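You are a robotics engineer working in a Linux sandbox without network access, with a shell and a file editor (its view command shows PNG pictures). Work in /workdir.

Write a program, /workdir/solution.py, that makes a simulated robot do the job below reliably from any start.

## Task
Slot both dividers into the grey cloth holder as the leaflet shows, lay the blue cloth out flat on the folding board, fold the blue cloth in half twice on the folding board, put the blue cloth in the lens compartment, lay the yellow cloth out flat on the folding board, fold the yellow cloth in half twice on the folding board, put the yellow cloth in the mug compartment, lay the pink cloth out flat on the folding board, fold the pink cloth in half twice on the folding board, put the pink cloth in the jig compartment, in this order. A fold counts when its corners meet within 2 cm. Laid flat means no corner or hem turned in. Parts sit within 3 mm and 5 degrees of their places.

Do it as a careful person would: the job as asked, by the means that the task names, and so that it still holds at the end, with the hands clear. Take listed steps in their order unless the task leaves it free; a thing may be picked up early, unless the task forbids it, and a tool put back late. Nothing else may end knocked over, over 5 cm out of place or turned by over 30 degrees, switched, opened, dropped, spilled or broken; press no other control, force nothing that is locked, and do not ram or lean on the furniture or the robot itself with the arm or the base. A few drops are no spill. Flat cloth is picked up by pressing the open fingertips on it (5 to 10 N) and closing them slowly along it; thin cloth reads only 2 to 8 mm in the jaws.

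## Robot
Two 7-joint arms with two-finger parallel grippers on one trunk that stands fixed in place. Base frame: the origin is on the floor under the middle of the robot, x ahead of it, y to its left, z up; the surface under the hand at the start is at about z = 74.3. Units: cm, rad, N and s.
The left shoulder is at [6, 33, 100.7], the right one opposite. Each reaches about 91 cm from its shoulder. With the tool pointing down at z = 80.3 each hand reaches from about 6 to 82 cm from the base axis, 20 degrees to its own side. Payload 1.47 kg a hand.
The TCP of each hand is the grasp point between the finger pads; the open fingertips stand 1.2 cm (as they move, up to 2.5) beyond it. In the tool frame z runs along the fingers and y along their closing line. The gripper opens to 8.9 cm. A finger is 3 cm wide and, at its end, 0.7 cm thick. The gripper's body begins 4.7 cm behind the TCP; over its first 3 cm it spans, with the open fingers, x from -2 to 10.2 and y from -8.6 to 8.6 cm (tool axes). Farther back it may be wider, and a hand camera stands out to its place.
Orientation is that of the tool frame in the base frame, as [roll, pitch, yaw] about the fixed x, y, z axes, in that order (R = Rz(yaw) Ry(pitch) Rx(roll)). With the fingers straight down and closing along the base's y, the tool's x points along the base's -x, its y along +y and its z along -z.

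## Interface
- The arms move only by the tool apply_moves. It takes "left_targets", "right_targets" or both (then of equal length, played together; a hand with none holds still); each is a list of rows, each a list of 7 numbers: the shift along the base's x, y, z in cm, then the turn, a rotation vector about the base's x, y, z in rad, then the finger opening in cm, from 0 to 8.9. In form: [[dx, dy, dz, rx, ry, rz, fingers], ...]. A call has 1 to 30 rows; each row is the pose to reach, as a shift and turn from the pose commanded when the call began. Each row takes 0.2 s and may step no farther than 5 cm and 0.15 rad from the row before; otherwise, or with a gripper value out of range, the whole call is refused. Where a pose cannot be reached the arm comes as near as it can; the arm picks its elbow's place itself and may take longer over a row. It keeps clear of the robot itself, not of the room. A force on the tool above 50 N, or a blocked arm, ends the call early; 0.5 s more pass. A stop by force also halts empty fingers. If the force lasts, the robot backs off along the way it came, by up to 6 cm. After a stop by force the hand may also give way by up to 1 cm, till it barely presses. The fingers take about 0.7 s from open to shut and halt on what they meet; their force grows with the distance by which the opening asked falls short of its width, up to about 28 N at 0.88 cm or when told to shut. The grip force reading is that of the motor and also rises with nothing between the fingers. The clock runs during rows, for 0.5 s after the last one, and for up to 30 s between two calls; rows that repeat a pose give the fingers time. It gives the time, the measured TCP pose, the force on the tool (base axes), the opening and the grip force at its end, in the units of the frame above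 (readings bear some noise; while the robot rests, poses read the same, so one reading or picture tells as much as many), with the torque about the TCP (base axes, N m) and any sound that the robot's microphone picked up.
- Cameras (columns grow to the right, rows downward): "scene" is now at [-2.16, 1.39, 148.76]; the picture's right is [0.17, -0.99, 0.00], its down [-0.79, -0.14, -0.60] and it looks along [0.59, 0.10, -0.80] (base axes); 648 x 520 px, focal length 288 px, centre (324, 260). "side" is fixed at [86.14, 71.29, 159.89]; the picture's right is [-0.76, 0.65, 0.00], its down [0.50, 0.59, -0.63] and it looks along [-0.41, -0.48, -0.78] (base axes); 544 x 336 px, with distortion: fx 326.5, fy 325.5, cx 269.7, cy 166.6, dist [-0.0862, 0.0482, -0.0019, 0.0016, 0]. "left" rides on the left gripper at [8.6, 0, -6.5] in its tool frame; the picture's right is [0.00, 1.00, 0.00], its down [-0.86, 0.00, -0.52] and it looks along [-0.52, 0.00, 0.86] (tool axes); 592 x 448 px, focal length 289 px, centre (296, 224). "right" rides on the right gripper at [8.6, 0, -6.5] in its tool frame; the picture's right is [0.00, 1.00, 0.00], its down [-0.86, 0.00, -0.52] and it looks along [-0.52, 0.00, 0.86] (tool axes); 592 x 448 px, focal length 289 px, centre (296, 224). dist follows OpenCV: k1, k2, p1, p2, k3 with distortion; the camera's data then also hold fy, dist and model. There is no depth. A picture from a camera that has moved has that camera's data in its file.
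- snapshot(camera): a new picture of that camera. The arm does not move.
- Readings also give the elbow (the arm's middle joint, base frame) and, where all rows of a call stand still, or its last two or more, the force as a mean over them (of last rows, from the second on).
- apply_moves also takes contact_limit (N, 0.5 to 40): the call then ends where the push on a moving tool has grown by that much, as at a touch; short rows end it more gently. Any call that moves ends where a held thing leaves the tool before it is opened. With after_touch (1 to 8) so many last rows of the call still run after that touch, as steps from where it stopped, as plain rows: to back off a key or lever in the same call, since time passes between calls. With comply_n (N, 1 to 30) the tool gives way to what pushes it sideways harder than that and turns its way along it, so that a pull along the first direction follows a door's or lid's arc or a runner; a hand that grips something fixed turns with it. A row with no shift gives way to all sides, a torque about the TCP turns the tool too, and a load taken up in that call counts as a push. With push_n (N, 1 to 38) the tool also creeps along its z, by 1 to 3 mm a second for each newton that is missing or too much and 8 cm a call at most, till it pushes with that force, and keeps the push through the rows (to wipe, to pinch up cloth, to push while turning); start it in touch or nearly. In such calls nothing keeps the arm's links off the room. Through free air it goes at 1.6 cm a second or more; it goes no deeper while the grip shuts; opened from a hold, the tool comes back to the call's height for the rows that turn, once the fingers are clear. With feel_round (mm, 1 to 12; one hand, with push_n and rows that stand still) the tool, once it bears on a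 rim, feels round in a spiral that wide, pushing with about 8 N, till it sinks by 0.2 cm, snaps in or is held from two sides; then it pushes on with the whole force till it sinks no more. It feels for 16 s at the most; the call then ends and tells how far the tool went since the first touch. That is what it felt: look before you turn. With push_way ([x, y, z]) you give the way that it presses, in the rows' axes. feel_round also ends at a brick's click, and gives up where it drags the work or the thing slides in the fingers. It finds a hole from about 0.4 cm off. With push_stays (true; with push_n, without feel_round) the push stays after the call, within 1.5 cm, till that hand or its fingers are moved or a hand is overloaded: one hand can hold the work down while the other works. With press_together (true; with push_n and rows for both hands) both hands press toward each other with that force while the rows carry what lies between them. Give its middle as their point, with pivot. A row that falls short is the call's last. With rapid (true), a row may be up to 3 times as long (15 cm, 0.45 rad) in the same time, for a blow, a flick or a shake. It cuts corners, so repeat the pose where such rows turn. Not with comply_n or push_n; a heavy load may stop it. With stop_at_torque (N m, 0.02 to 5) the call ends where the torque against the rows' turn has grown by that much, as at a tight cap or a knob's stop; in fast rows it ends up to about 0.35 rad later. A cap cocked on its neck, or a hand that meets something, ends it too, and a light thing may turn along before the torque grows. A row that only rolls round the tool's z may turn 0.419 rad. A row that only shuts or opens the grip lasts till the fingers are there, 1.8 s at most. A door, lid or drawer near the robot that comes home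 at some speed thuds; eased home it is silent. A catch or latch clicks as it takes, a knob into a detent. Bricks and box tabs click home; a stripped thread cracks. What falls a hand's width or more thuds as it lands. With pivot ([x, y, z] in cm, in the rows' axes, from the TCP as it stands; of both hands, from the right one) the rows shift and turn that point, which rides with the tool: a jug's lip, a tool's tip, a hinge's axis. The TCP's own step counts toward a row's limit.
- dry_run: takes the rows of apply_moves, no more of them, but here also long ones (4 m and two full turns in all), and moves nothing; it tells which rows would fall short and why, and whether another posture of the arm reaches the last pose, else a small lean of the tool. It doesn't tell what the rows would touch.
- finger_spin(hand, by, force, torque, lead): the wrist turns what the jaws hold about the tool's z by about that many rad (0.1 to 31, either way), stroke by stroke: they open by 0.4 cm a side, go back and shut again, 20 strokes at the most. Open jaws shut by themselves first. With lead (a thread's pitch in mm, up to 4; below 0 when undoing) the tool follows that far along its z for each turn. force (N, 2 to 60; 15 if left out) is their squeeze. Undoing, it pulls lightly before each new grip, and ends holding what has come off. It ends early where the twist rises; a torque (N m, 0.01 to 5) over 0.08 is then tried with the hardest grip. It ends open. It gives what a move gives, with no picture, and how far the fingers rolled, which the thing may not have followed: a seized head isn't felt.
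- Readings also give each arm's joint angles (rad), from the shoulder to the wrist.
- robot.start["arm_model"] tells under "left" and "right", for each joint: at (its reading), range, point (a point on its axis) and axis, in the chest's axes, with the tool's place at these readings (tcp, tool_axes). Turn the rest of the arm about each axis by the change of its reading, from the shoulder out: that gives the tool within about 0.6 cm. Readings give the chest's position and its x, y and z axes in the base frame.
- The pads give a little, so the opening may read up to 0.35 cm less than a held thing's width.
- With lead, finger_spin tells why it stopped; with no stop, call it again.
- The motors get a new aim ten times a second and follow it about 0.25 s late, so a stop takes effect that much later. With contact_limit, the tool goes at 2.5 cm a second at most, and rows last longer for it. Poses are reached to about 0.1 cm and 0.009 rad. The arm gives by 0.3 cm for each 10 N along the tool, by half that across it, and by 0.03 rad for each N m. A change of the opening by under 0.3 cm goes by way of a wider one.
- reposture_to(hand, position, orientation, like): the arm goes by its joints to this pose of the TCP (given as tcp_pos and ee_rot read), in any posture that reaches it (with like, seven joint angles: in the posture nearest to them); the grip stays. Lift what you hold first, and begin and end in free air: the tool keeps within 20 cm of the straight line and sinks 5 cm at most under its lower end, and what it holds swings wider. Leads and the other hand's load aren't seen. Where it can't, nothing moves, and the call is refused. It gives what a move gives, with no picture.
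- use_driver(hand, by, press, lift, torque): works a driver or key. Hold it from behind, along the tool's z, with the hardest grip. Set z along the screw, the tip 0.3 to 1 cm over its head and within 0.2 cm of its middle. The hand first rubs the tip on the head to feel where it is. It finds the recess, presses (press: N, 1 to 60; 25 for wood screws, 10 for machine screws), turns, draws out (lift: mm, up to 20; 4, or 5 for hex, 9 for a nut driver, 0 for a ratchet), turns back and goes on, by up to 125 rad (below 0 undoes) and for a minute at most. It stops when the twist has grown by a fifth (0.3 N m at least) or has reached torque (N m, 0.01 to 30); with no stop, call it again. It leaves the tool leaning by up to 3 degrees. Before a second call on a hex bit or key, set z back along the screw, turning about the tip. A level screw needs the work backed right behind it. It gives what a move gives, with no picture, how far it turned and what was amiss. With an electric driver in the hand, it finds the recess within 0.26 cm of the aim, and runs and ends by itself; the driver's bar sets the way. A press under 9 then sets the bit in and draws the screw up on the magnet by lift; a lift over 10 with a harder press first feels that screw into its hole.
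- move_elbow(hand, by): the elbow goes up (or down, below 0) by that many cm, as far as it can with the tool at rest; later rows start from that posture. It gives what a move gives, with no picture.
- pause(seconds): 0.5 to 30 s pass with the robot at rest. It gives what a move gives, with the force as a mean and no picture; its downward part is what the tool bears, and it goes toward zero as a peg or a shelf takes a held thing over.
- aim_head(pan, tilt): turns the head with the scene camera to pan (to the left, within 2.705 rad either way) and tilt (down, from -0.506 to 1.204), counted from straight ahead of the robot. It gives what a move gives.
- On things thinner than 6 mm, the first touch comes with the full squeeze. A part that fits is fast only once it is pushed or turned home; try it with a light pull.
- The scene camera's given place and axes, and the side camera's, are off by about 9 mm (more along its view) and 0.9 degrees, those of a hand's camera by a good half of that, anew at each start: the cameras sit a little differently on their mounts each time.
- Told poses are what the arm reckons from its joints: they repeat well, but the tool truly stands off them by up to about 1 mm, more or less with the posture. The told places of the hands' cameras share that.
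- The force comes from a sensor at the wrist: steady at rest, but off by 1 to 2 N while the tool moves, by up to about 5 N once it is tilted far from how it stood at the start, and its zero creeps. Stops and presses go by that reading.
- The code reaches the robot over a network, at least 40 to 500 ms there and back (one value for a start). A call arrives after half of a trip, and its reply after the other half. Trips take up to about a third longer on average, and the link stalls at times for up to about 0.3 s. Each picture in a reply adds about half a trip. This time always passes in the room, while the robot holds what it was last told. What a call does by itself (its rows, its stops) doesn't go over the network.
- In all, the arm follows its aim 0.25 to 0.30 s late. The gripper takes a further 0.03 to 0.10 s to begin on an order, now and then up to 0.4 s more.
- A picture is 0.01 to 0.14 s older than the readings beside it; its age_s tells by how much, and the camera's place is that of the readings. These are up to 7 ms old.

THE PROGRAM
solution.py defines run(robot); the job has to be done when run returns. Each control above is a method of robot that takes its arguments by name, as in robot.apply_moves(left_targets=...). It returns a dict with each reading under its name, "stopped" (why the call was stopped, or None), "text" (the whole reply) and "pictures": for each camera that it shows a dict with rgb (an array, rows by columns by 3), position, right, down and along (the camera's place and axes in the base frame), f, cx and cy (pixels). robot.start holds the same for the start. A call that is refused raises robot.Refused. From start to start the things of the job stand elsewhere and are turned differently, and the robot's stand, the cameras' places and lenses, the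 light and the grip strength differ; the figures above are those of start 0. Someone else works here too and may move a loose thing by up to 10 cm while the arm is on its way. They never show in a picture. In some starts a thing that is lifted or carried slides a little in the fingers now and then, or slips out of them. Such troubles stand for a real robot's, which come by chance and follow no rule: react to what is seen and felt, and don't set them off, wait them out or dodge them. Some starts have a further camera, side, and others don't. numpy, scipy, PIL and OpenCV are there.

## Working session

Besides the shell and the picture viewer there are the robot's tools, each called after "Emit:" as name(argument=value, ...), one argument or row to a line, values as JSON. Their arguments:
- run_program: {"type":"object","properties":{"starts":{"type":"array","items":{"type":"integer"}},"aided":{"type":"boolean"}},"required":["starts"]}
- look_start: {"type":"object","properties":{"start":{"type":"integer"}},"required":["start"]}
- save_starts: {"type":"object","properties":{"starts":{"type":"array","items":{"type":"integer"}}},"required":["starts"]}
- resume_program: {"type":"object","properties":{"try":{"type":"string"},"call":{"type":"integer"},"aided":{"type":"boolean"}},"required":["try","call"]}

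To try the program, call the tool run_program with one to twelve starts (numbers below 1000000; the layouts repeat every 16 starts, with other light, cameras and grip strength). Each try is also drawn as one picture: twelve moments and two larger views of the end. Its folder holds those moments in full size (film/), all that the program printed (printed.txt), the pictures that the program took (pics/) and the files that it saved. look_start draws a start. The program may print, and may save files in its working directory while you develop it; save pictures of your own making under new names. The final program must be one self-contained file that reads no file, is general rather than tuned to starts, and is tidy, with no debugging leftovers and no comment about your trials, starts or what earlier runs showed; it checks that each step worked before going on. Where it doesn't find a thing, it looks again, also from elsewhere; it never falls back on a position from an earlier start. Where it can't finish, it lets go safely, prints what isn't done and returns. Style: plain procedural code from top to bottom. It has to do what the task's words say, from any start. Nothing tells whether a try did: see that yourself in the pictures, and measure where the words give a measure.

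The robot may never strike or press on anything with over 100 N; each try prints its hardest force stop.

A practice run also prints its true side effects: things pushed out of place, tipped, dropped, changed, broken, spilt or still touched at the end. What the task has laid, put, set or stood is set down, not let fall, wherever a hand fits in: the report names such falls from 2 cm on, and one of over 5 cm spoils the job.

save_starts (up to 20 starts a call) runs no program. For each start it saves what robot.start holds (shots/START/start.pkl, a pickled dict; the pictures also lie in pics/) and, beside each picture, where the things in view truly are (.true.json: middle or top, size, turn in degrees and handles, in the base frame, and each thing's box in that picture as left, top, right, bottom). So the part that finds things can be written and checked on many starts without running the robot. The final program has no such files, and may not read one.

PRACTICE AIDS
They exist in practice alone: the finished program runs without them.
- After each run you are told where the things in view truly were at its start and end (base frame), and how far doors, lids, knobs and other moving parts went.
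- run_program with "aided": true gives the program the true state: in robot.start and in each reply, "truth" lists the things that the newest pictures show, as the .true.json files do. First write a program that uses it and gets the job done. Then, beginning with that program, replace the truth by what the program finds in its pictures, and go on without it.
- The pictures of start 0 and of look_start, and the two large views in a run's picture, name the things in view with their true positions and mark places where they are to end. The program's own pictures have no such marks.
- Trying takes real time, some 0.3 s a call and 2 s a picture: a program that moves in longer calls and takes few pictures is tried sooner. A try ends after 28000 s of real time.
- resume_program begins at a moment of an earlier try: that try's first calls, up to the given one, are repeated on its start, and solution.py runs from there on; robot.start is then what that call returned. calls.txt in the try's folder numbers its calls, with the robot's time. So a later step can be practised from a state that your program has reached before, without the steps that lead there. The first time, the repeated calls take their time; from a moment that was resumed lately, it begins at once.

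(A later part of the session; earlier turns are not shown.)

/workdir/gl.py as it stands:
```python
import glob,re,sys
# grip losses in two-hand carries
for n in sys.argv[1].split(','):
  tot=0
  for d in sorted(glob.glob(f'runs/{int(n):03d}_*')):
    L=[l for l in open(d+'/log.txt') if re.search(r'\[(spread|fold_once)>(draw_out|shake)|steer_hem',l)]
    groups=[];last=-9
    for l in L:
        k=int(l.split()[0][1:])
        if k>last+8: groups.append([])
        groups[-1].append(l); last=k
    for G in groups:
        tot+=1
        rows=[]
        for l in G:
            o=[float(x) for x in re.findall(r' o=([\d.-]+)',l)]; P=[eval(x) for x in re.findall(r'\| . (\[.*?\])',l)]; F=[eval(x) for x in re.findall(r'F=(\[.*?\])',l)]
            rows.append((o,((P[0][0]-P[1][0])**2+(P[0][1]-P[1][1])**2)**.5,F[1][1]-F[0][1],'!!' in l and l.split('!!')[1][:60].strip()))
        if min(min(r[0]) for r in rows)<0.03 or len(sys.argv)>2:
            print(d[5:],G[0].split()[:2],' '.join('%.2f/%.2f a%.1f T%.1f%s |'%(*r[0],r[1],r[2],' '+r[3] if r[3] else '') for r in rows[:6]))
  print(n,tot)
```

```bash
cd /workdir && grep -B9 -A1 '#504 ' runs/048_start133/log.txt | cut -c1-330; echo; grep -B9 -A1 '#160 ' runs/050_start173/log.txt | cut -c1-400; echo;  grep -B9 -A1 '#226 ' runs/050_start174/log.txt | cut -c1-400; python3 gl.py 50 all | head -40 | cut -c1-200
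```

```text
  #495 [take_hem>hover] t=1178.9 | r [53.18, -5.58, 84.25, 0.0, -0.0, -0.0] F=[-0.5, -0.2, 0.1] o=4.0 g=0.0 | l [53.15, 14.97, 84.29, 0.0, 0.0, 0.0] F=[0.4, -0.2, -0.4] o=4.0 g=0.0
  #496 photo p081 left L pink
  #497 photo p082 right L pink
  #498 [take_hem>pinch] t=1181.2 | r [53.2, -5.56, 78.82, 0.0, -0.0, -0.0] F=[-1.0, 0.0, -0.1] o=4.0 g=0.0
  #499 [pinch>touch_down] t=1184.7 | r [53.25, -5.56, 74.42, 0.0, 0.0, -0.0] F=[-0.6, 0.2, 1.0] o=4.0 g=0.9 TOUCH
  #500 [pinch>work_fingers] t=1187.7 | r [53.36, -3.65, 74.43, 0.01, 0.0, 0.0] F=[-1.1, -2.0, 7.1] o=0.24 g=21.6
  #501 [take_hem>pinch] t=1189.0 | l [53.16, 14.96, 78.84, 0.0, 0.0, 0.0] F=[0.5, 0.0, -0.1] o=4.0 g=0.0
  #502 [pinch>touch_down] t=1192.4 | l [53.12, 14.92, 74.46, 0.0, 0.0, 0.0] F=[0.3, -0.4, 0.9] o=4.0 g=0.1 TOUCH
  #503 [pinch>work_fingers] t=1195.5 | l [53.34, 13.01, 74.53, 0.0, 0.01, -0.0] F=[1.1, 1.4, 5.5] o=0.59 g=2.5
  #504 [spread>draw_out] t=1199.6 | l [36.82, 11.57, 101.84, 0.0, -0.0, -0.0] F=[0.6, 0.0, -0.4] o=0.0 g=16.7 | r [37.07, -4.55, 102.29, 0.0, -0.0, -0.0] F=[-1.1, 0.1, 0.0] o=0.24 g=22.4
  #505 [spread>shake] t=1203.8 | l [36.85, 11.52, 101.88, -0.0, -0.0, -0.0] F=[0.4, -0.3, -0.5] o=0.0 g=16.9 | r [37.1, -4.55, 102.23, 0.0, -0.0, -0.0] F=[-1.1, 0.0, 0.1] o=0.24 g=21.7

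  #151 [take_hem>hover] t=328.1 | r [50.93, -42.63, 84.29, -0.05, 0.0, 0.01] F=[-0.2, 0.2, -0.8] o=4.0 g=0.0 | l [51.94, -23.4, 84.42, -0.05, 0.15, -0.01] F=[-0.1, -0.1, 0.3] o=4.0 g=0.1
  #152 photo p031 left L blue
  #153 photo p032 right L blue
  #154 [take_hem>pinch] t=329.7 | r [50.95, -42.67, 78.92, -0.05, 0.0, 0.01] F=[0.0, -0.1, -0.1] o=4.0 g=0.1
  #155 [pinch>touch_down] t=333.1 | r [50.9, -42.58, 74.45, -0.05, -0.0, -0.0] F=[0.2, -0.4, 0.6] o=4.0 g=0.4 TOUCH
  #156 [pinch>work_fingers] t=335.9 | r [51.16, -40.84, 74.46, -0.05, 0.0, -0.0] F=[-1.2, -1.9, 6.8] o=0.25 g=28.1
  #157 [take_hem>pinch] t=337.8 | l [51.91, -23.27, 78.9, -0.05, 0.09, -0.0] F=[0.3, 0.0, -0.3] o=4.0 g=0.1
  #158 [pinch>touch_down] t=341.2 | l [51.84, -23.35, 74.53, -0.05, 0.09, -0.0] F=[0.0, 0.3, 0.7] o=4.0 g=0.4 TOUCH
  #159 [pinch>work_fingers] t=344.1 | l [51.84, -25.27, 74.64, -0.05, 0.09, -0.01] F=[0.8, 1.4, 5.9] o=0.78 g=7.8
  #160 [spread>draw_out] t=345.8 | l [48.38, -25.44, 81.1, -0.05, 0.1, -0.01] F=[-0.4, -0.9, 3.2] o=0.0 g=19.0 | r [47.92, -40.62, 81.4, -0.05, 0.01, -0.01] F=[0.3, 0.0, -0.1] o=0.25 g=28.0 !! stopped in row 6 (left hand): the held thing left the tool; the commanded pose is now the measured one
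  #161 [spread>draw_out] t=349.1 | l [31.97, -23.82, 101.88, 0.0, -0.0, 0.01] F=[0.1, 0.2, -0.5] o=0.0 g=18.5 | r [31.82, -39.05, 102.18, -0.0, -0.0, 0.0] F=[0.1, -0.2, -0.9] o=0.25 g=28.0

  #217 [take_hem>hover] t=439.4 | r [57.52, -2.4, 84.21, -0.02, -0.0, -0.0] F=[0.7, 0.1, -0.6] o=4.04 g=0.0 | l [57.96, 17.55, 84.18, -0.03, 0.0, 0.0] F=[0.0, 0.2, 0.5] o=4.0 g=0.1
  #218 photo p040 left L blue
  #219 photo p041 right L blue
  #220 [take_hem>pinch] t=440.7 | r [57.48, -2.38, 78.79, -0.02, -0.0, -0.0] F=[-0.5, 0.2, -0.6] o=4.04 g=0.1
  #221 [pinch>touch_down] t=443.9 | r [57.53, -2.44, 74.47, -0.02, -0.0, -0.0] F=[0.4, 0.0, 0.4] o=4.04 g=0.2 TOUCH
  #222 [pinch>work_fingers] t=446.8 | r [57.78, -0.54, 74.55, -0.02, 0.0, -0.01] F=[0.1, -2.0, 6.0] o=0.72 g=7.1
  #223 [take_hem>pinch] t=447.8 | l [57.85, 17.43, 78.79, -0.03, 0.0, 0.0] F=[-0.1, 0.0, 0.2] o=4.0 g=0.1
  #224 [pinch>touch_down] t=450.9 | l [57.93, 17.45, 74.46, -0.03, 0.0, 0.0] F=[-0.6, 0.4, 0.8] o=4.04 g=0.0 TOUCH
  #225 [pinch>work_fingers] t=453.7 | l [58.01, 15.55, 74.5, -0.02, 0.01, 0.0] F=[-0.4, 1.8, 5.2] o=0.24 g=25.7
  #226 [spread>draw_out] t=455.0 | l [55.91, 15.66, 77.5, -0.02, -0.01, 0.0] F=[-1.0, 2.1, -0.3] o=0.24 g=25.6 | r [55.86, -0.92, 77.59, -0.03, -0.0, -0.01] F=[0.5, -2.3, -2.8] o=0.0 g=21.5 !! stopped in row 4 (right hand): the held thing left the tool; the commanded pose is now the measured one
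  #227 [spread>draw_out] t=458.3 | l [42.27, 16.16, 102.46, -0.01, 0.01, -0.0] F=[-0.1, 0.3, -0.1] o=0.24 g=25.9 | r [42.16, 1.03, 102.69, 0.0, 0.01, 0.0] F=[0.7, 0.1, -0.9] o=0.0 g=21.1
050_start160 ['#61', '[spread>draw_out]'] 0.23/0.32 a13.0 T0.4 | 0.23/0.32 a13.0 T0.1 | 0.23/0.32 a12.9 T0.5 | 0.23/0.28 a12.9 T0.1 | 0.23/0.28 a12.9 T0.2 | 0.23/0.28 a11.3 T-0.1 |
050_start160 ['#113', '[spread>draw_out]'] 0.23/0.23 a15.1 T0.6 | 0.23/0.23 a15.1 T0.0 | 0.23/0.23 a15.3 T0.6 | 0.23/0.23 a15.1 T0.5 | 0.23/0.23 a15.3 T0.0 | 0.23/0.23 a13.6 T-0.4 |
050_start160 ['#148', '[fold_once>draw_out]'] 0.23/0.23 a15.8 T0.0 | 0.23/0.23 a15.9 T0.2 | 0.23/0.23 a15.9 T0.4 | 0.23/0.23 a15.9 T0.0 | 0.23/0.23 a15.9 T-0.2 | 0.23/0.23 a14.3 T-0.1 |
050_start160 ['#218', '[spread>draw_out]'] 0.28/0.23 a15.8 T-0.2 | 0.28/0.23 a15.7 T-0.2 | 0.28/0.23 a15.8 T0.6 | 0.28/0.23 a15.6 T0.3 | 0.28/0.23 a15.7 T0.1 | 0.28/0.23 a14.1 T-0.3 |
050_start160 ['#253', '[fold_once>draw_out]'] 0.21/0.23 a15.8 T-0.5 | 0.21/0.23 a15.8 T0.3 | 0.21/0.23 a16.0 T0.0 | 0.21/0.23 a15.9 T0.0 | 0.21/0.23 a16.0 T0.3 | 0.21/0.23 a14.4 T-0.4 |
050_start160 ['#323', '[spread>draw_out]'] 0.23/0.23 a15.4 T0.2 | 0.23/0.23 a15.4 T0.3 | 0.23/0.23 a15.5 T0.5 | 0.23/0.23 a15.5 T0.0 | 0.23/0.23 a15.6 T0.3 | 0.23/0.23 a13.9 T-0.5 |
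050_start160 ['#358', '[fold_once>draw_out]'] 0.23/0.23 a15.9 T0.3 | 0.23/0.23 a15.9 T-0.2 | 0.23/0.23 a15.9 T-0.2 | 0.23/0.23 a15.9 T-0.1 | 0.23/0.23 a15.9 T0.3 | 0.23/0.23 a14.3 T-0.3 |
050_start160 ['#507', '[spread>draw_out]'] 0.16/0.39 a14.5 T0.1 | 0.16/0.39 a14.6 T0.2 | 0.16/0.39 a14.6 T-0.3 | 0.16/0.39 a14.6 T0.0 | 0.16/0.39 a14.6 T0.2 | 0.16/0.39 a13.0 T-0.7 |
050_start160 ['#558', '[spread>draw_out]'] 0.23/0.23 a15.4 T0.4 | 0.23/0.23 a15.5 T1.6 | 0.23/0.23 a15.4 T1.0 | 0.23/0.23 a15.5 T1.4 | 0.23/0.23 a15.4 T0.3 | 0.23/0.23 a13.9 T-0.6 |
050_start160 ['#603', '[spread>draw_out]'] 0.23/0.23 a13.4 T0.3 | 0.23/0.23 a13.4 T0.5 | 0.23/0.23 a13.5 T0.2 | 0.23/0.23 a13.5 T0.5 | 0.23/0.23 a13.5 T0.3 | 0.23/0.23 a11.9 T-0.5 |
050_start160 ['#638', '[spread>draw_out]'] 0.23/0.23 a14.3 T0.1 | 0.23/0.23 a14.4 T0.4 | 0.23/0.23 a14.5 T0.3 | 0.23/0.23 a14.4 T-0.5 | 0.23/0.23 a14.7 T0.1 | 0.23/0.23 a12.9 T-0.1 |
050_start161 ['#79', '[spread>draw_out]'] 0.24/0.24 a15.8 T0.1 | 0.24/0.24 a15.7 T0.1 | 0.24/0.24 a15.8 T0.4 | 0.24/0.24 a15.9 T0.1 | 0.24/0.24 a15.8 T0.5 | 0.24/0.24 a14.2 T0.4 |
050_start161 ['#114', '[fold_once>draw_out]'] 0.24/0.24 a16.1 T0.6 | 0.24/0.24 a16.1 T0.1 | 0.24/0.24 a16.2 T0.1 | 0.24/0.24 a16.1 T0.3 | 0.24/0.24 a16.2 T0.3 | 0.24/0.24 a14.6 T0.6 |
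050_start161 ['#355', '[spread>draw_out]'] 0.24/0.20 a14.5 T0.1 | 0.24/0.20 a14.5 T0.1 | 0.24/0.20 a14.7 T0.2 | 0.24/0.20 a14.5 T0.5 | 0.24/0.20 a14.6 T-0.1 | 0.24/0.20 a13.1 T-0.7 |
050_start161 ['#400', '[spread>draw_out]'] 0.27/0.24 a14.2 T-0.2 | 0.27/0.24 a14.2 T0.1 | 0.27/0.24 a14.4 T0.0 | 0.27/0.24 a14.3 T0.4 | 0.27/0.24 a14.3 T0.1 | 0.27/0.24 a12.8 T-1.2 |
050_start161 ['#435', '[spread>draw_out]'] 0.24/0.24 a15.3 T0.4 | 0.20/0.24 a15.3 T-0.2 | 0.20/0.24 a15.5 T0.1 | 0.20/0.24 a15.3 T0.2 | 0.20/0.24 a15.4 T-0.2 | 0.20/0.24 a13.8 T-0.5 |
050_start161 ['#487', '[spread>draw_out]'] 0.24/0.27 a15.5 T-0.2 | 0.24/0.27 a15.5 T0.0 | 0.24/0.27 a15.6 T-0.2 | 0.24/0.27 a15.6 T0.0 | 0.24/0.27 a15.6 T0.1 | 0.24/0.27 a14.1 T-0.8 |
050_start161 ['#532', '[spread>draw_out]'] 0.24/0.24 a15.0 T-0.1 | 0.24/0.24 a15.1 T0.3 | 0.24/0.24 a15.3 T-0.4 | 0.24/0.24 a15.2 T0.2 | 0.24/0.24 a15.3 T0.3 | 0.24/0.24 a13.7 T-0.1 |
050_start161 ['#567', '[spread>draw_out]'] 0.24/0.24 a15.5 T0.1 | 0.24/0.24 a15.5 T-0.1 | 0.24/0.24 a15.5 T-0.4 | 0.24/0.24 a15.4 T0.3 | 0.24/0.24 a15.5 T-0.2 | 0.24/0.24 a13.9 T-0.7 |
050_start161 ['#612', '[spread>draw_out]'] 0.24/0.24 a15.0 T-0.1 | 0.24/0.24 a14.9 T-0.3 | 0.24/0.24 a15.2 T-0.7 | 0.24/0.24 a15.2 T-0.2 | 0.24/0.24 a15.1 T-0.4 | 0.24/0.24 a13.6 T-1.1 |
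050_start162 ['#62', '[spread>draw_out]'] 0.30/0.22 a16.0 T-0.2 | 0.30/0.22 a16.0 T-0.5 | 0.30/0.22 a15.9 T0.5 | 0.30/0.22 a16.0 T-0.3 | 0.30/0.22 a15.9 T-0.1 | 0.30/0.22 a14.2 T0.1 |
050_start162 ['#97', '[fold_once>draw_out]'] 0.30/0.22 a15.9 T0.3 | 0.30/0.22 a16.0 T0.1 | 0.30/0.22 a16.1 T0.5 | 0.30/0.22 a16.1 T0.1 | 0.30/0.22 a16.1 T0.4 | 0.30/0.22 a14.4 T0.2 |
050_start162 ['#252', '[spread>draw_out]'] 0.18/0.22 a12.6 T0.1 | 0.18/0.22 a12.7 T0.0 | 0.18/0.22 a12.6 T-1.2 | 0.18/0.22 a12.5 T-0.2 | 0.18/0.22 a12.6 T0.1 | 0.18/0.22 a11.0 T-1.5 |
050_start162 ['#287', '[spread>draw_out]'] 0.22/0.48 a14.4 T-0.5 | 0.22/0.48 a14.4 T-0.2 | 0.22/0.48 a14.2 T0.3 | 0.22/0.48 a14.2 T-0.2 | 0.22/0.48 a14.3 T-0.1 | 0.22/0.48 a12.7 T-1.6 |
050_start162 ['#336', '[spread>draw_out]'] 0.30/0.78 a13.8 T-0.3 | 0.30/0.78 a13.8 T0.2 | 0.30/0.78 a13.9 T-0.4 | 0.30/0.78 a13.8 T0.2 | 0.30/0.78 a13.8 T-0.3 | 0.30/0.78 a12.1 T-2.4 |
050_start162 ['#371', '[spread>draw_out]'] 0.52/0.44 a14.0 T0.2 | 0.52/0.44 a14.0 T-0.4 | 0.52/0.44 a14.0 T-0.4 | 0.52/0.44 a14.0 T-0.7 | 0.52/0.44 a14.1 T0.1 | 0.33/0.44 a12.4 T-1.9 |
050_start162 ['#420', '[spread>draw_out]'] 0.22/0.22 a13.7 T-0.6 | 0.22/0.22 a13.7 T-0.7 | 0.22/0.22 a13.6 T-0.7 | 0.22/0.22 a13.6 T-0.6 | 0.22/0.30 a13.6 T-0.1 | 0.22/0.30 a12.0 T-1.4 |
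050_start162 ['#455', '[spread>draw_out]'] 0.30/0.37 a12.6 T-1.3 | 0.30/0.37 a12.6 T-1.1 | 0.30/0.37 a12.6 T-1.7 | 0.30/0.37 a12.6 T-0.9 | 0.30/0.37 a12.6 T-1.0 | 0.30/0.37 a11.1 T-2.5 |
050_start162 ['#506', '[spread>draw_out]'] 0.30/0.33 a14.6 T-1.0 | 0.30/0.33 a14.5 T-0.5 | 0.30/0.33 a14.6 T-0.5 | 0.30/0.33 a14.7 T-0.6 | 0.30/0.33 a14.6 T-1.4 | 0.30/0.33 a13.0 T-1.0 |
050_start162 ['#541', '[spread>draw_out]'] 0.33/0.33 a15.8 T-0.5 | 0.33/0.33 a15.8 T-0.5 | 0.33/0.33 a15.9 T-0.6 | 0.33/0.33 a15.7 T-0.3 | 0.33/0.33 a15.8 T-0.3 | 0.33/0.33 a14.2 T-0.1 |
050_start162 ['#593', '[spread>draw_out]'] 0.30/0.85 a15.6 T-0.5 | 0.30/0.85 a15.5 T-0.2 | 0.30/0.85 a15.6 T0.1 | 0.30/0.85 a15.6 T-0.3 | 0.30/0.85 a15.5 T-0.3 | 0.30/0.85 a14.1 T-0.1 |
050_start162 ['#628', '[spread>draw_out]'] 0.22/0.22 a14.4 T-0.4 | 0.22/0.22 a14.4 T-0.6 | 0.22/0.22 a14.4 T-0.3 | 0.22/0.22 a14.4 T-0.4 | 0.22/0.22 a14.5 T-0.2 | 0.22/0.22 a12.8 T-0.6 |
050_start164 ['#62', '[spread>draw_out]'] 0.84/0.23 a15.7 T-0.4 | 0.84/0.23 a15.7 T-0.3 | 0.84/0.23 a15.8 T-0.1 | 0.84/0.23 a15.7 T-0.3 | 0.84/0.23 a15.7 T-0.4 | 0.84/0.23 a14.1 T-0.4 |
050_start164 ['#97', '[fold_once>draw_out]'] 0.27/0.27 a15.8 T-0.1 | 0.27/0.27 a15.9 T0.4 | 0.27/0.27 a15.8 T0.4 | 0.27/0.27 a15.7 T0.1 | 0.27/0.27 a15.9 T0.1 | 0.27/0.27 a14.3 T-0.2 |
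050_start164 ['#163', '[spread>draw_out]'] 0.27/0.23 a15.5 T0.5 | 0.27/0.23 a15.6 T0.3 | 0.27/0.23 a15.5 T-0.3 | 0.27/0.23 a15.5 T0.2 | 0.27/0.23 a15.5 T0.5 | 0.27/0.23 a13.9 T0.5 |
050_start164 ['#198', '[fold_once>draw_out]'] 0.27/0.27 a15.8 T0.2 | 0.27/0.27 a15.8 T0.5 | 0.27/0.27 a15.8 T0.4 | 0.27/0.27 a15.7 T0.2 | 0.27/0.27 a15.7 T0.5 | 0.27/0.27 a14.2 T-0.1 |
050_start164 ['#320', '[spread>draw_out]'] 0.27/0.23 a15.3 T-0.3 | 0.27/0.23 a15.3 T-0.1 | 0.27/0.23 a15.4 T0.0 | 0.27/0.23 a15.3 T-0.2 | 0.27/0.23 a15.3 T-0.1 | 0.27/0.23 a13.6 T-0.7 |
050_start164 ['#355', '[fold_once>draw_out]'] 0.23/0.23 a15.8 T-0.3 | 0.23/0.23 a15.8 T-0.4 | 0.23/0.23 a15.8 T0.0 | 0.23/0.23 a15.8 T-0.5 | 0.23/0.23 a15.8 T-0.1 | 0.23/0.23 a14.2 T-0.5 |
050_start164 ['#501', '[spread>draw_out]'] 0.27/0.92 a15.7 T-1.3 | 0.27/0.88 a15.7 T-1.1 | 0.27/0.88 a15.7 T-1.8 | 0.27/0.88 a15.6 T-0.2 | 0.27/0.88 a15.8 T-1.3 | 0.27/0.88 a14.2 T-1.6 |
050_start164 ['#536', '[spread>draw_out]'] 0.32/1.01 a12.6 T-1.1 | 0.32/1.01 a12.6 T-0.9 | 0.32/1.01 a12.6 T-1.6 | 0.32/1.01 a12.6 T-1.0 | 0.32/1.01 a12.6 T-1.6 | 0.32/1.01 a11.0 T-1.7 |Traceback (most recent call last):
  File "/workdir/gl.py", line 19, in <module>
    print(d[5:],G[0].split()[:2],' '.join('%.2f/%.2f a%.1f T%.1f%s |'%(*r[0],r[1],r[2],' '+r[3] if r[3] else '') for r in rows[:6]))
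    ~~~~~^^^^^^^^^^^^^^^^^^^^^^^^^^^^^^^^^^^^^^^^^^^^^^^^^^^^^^^^^^^^^^^^^^^^^^^^^^^^^^^^^^^^^^^^^^^^^^^^^^^^^^^^^^^^^^^^^^^^^^^^^^^
BrokenPipeError: [Errno 32] Broken pipe
```

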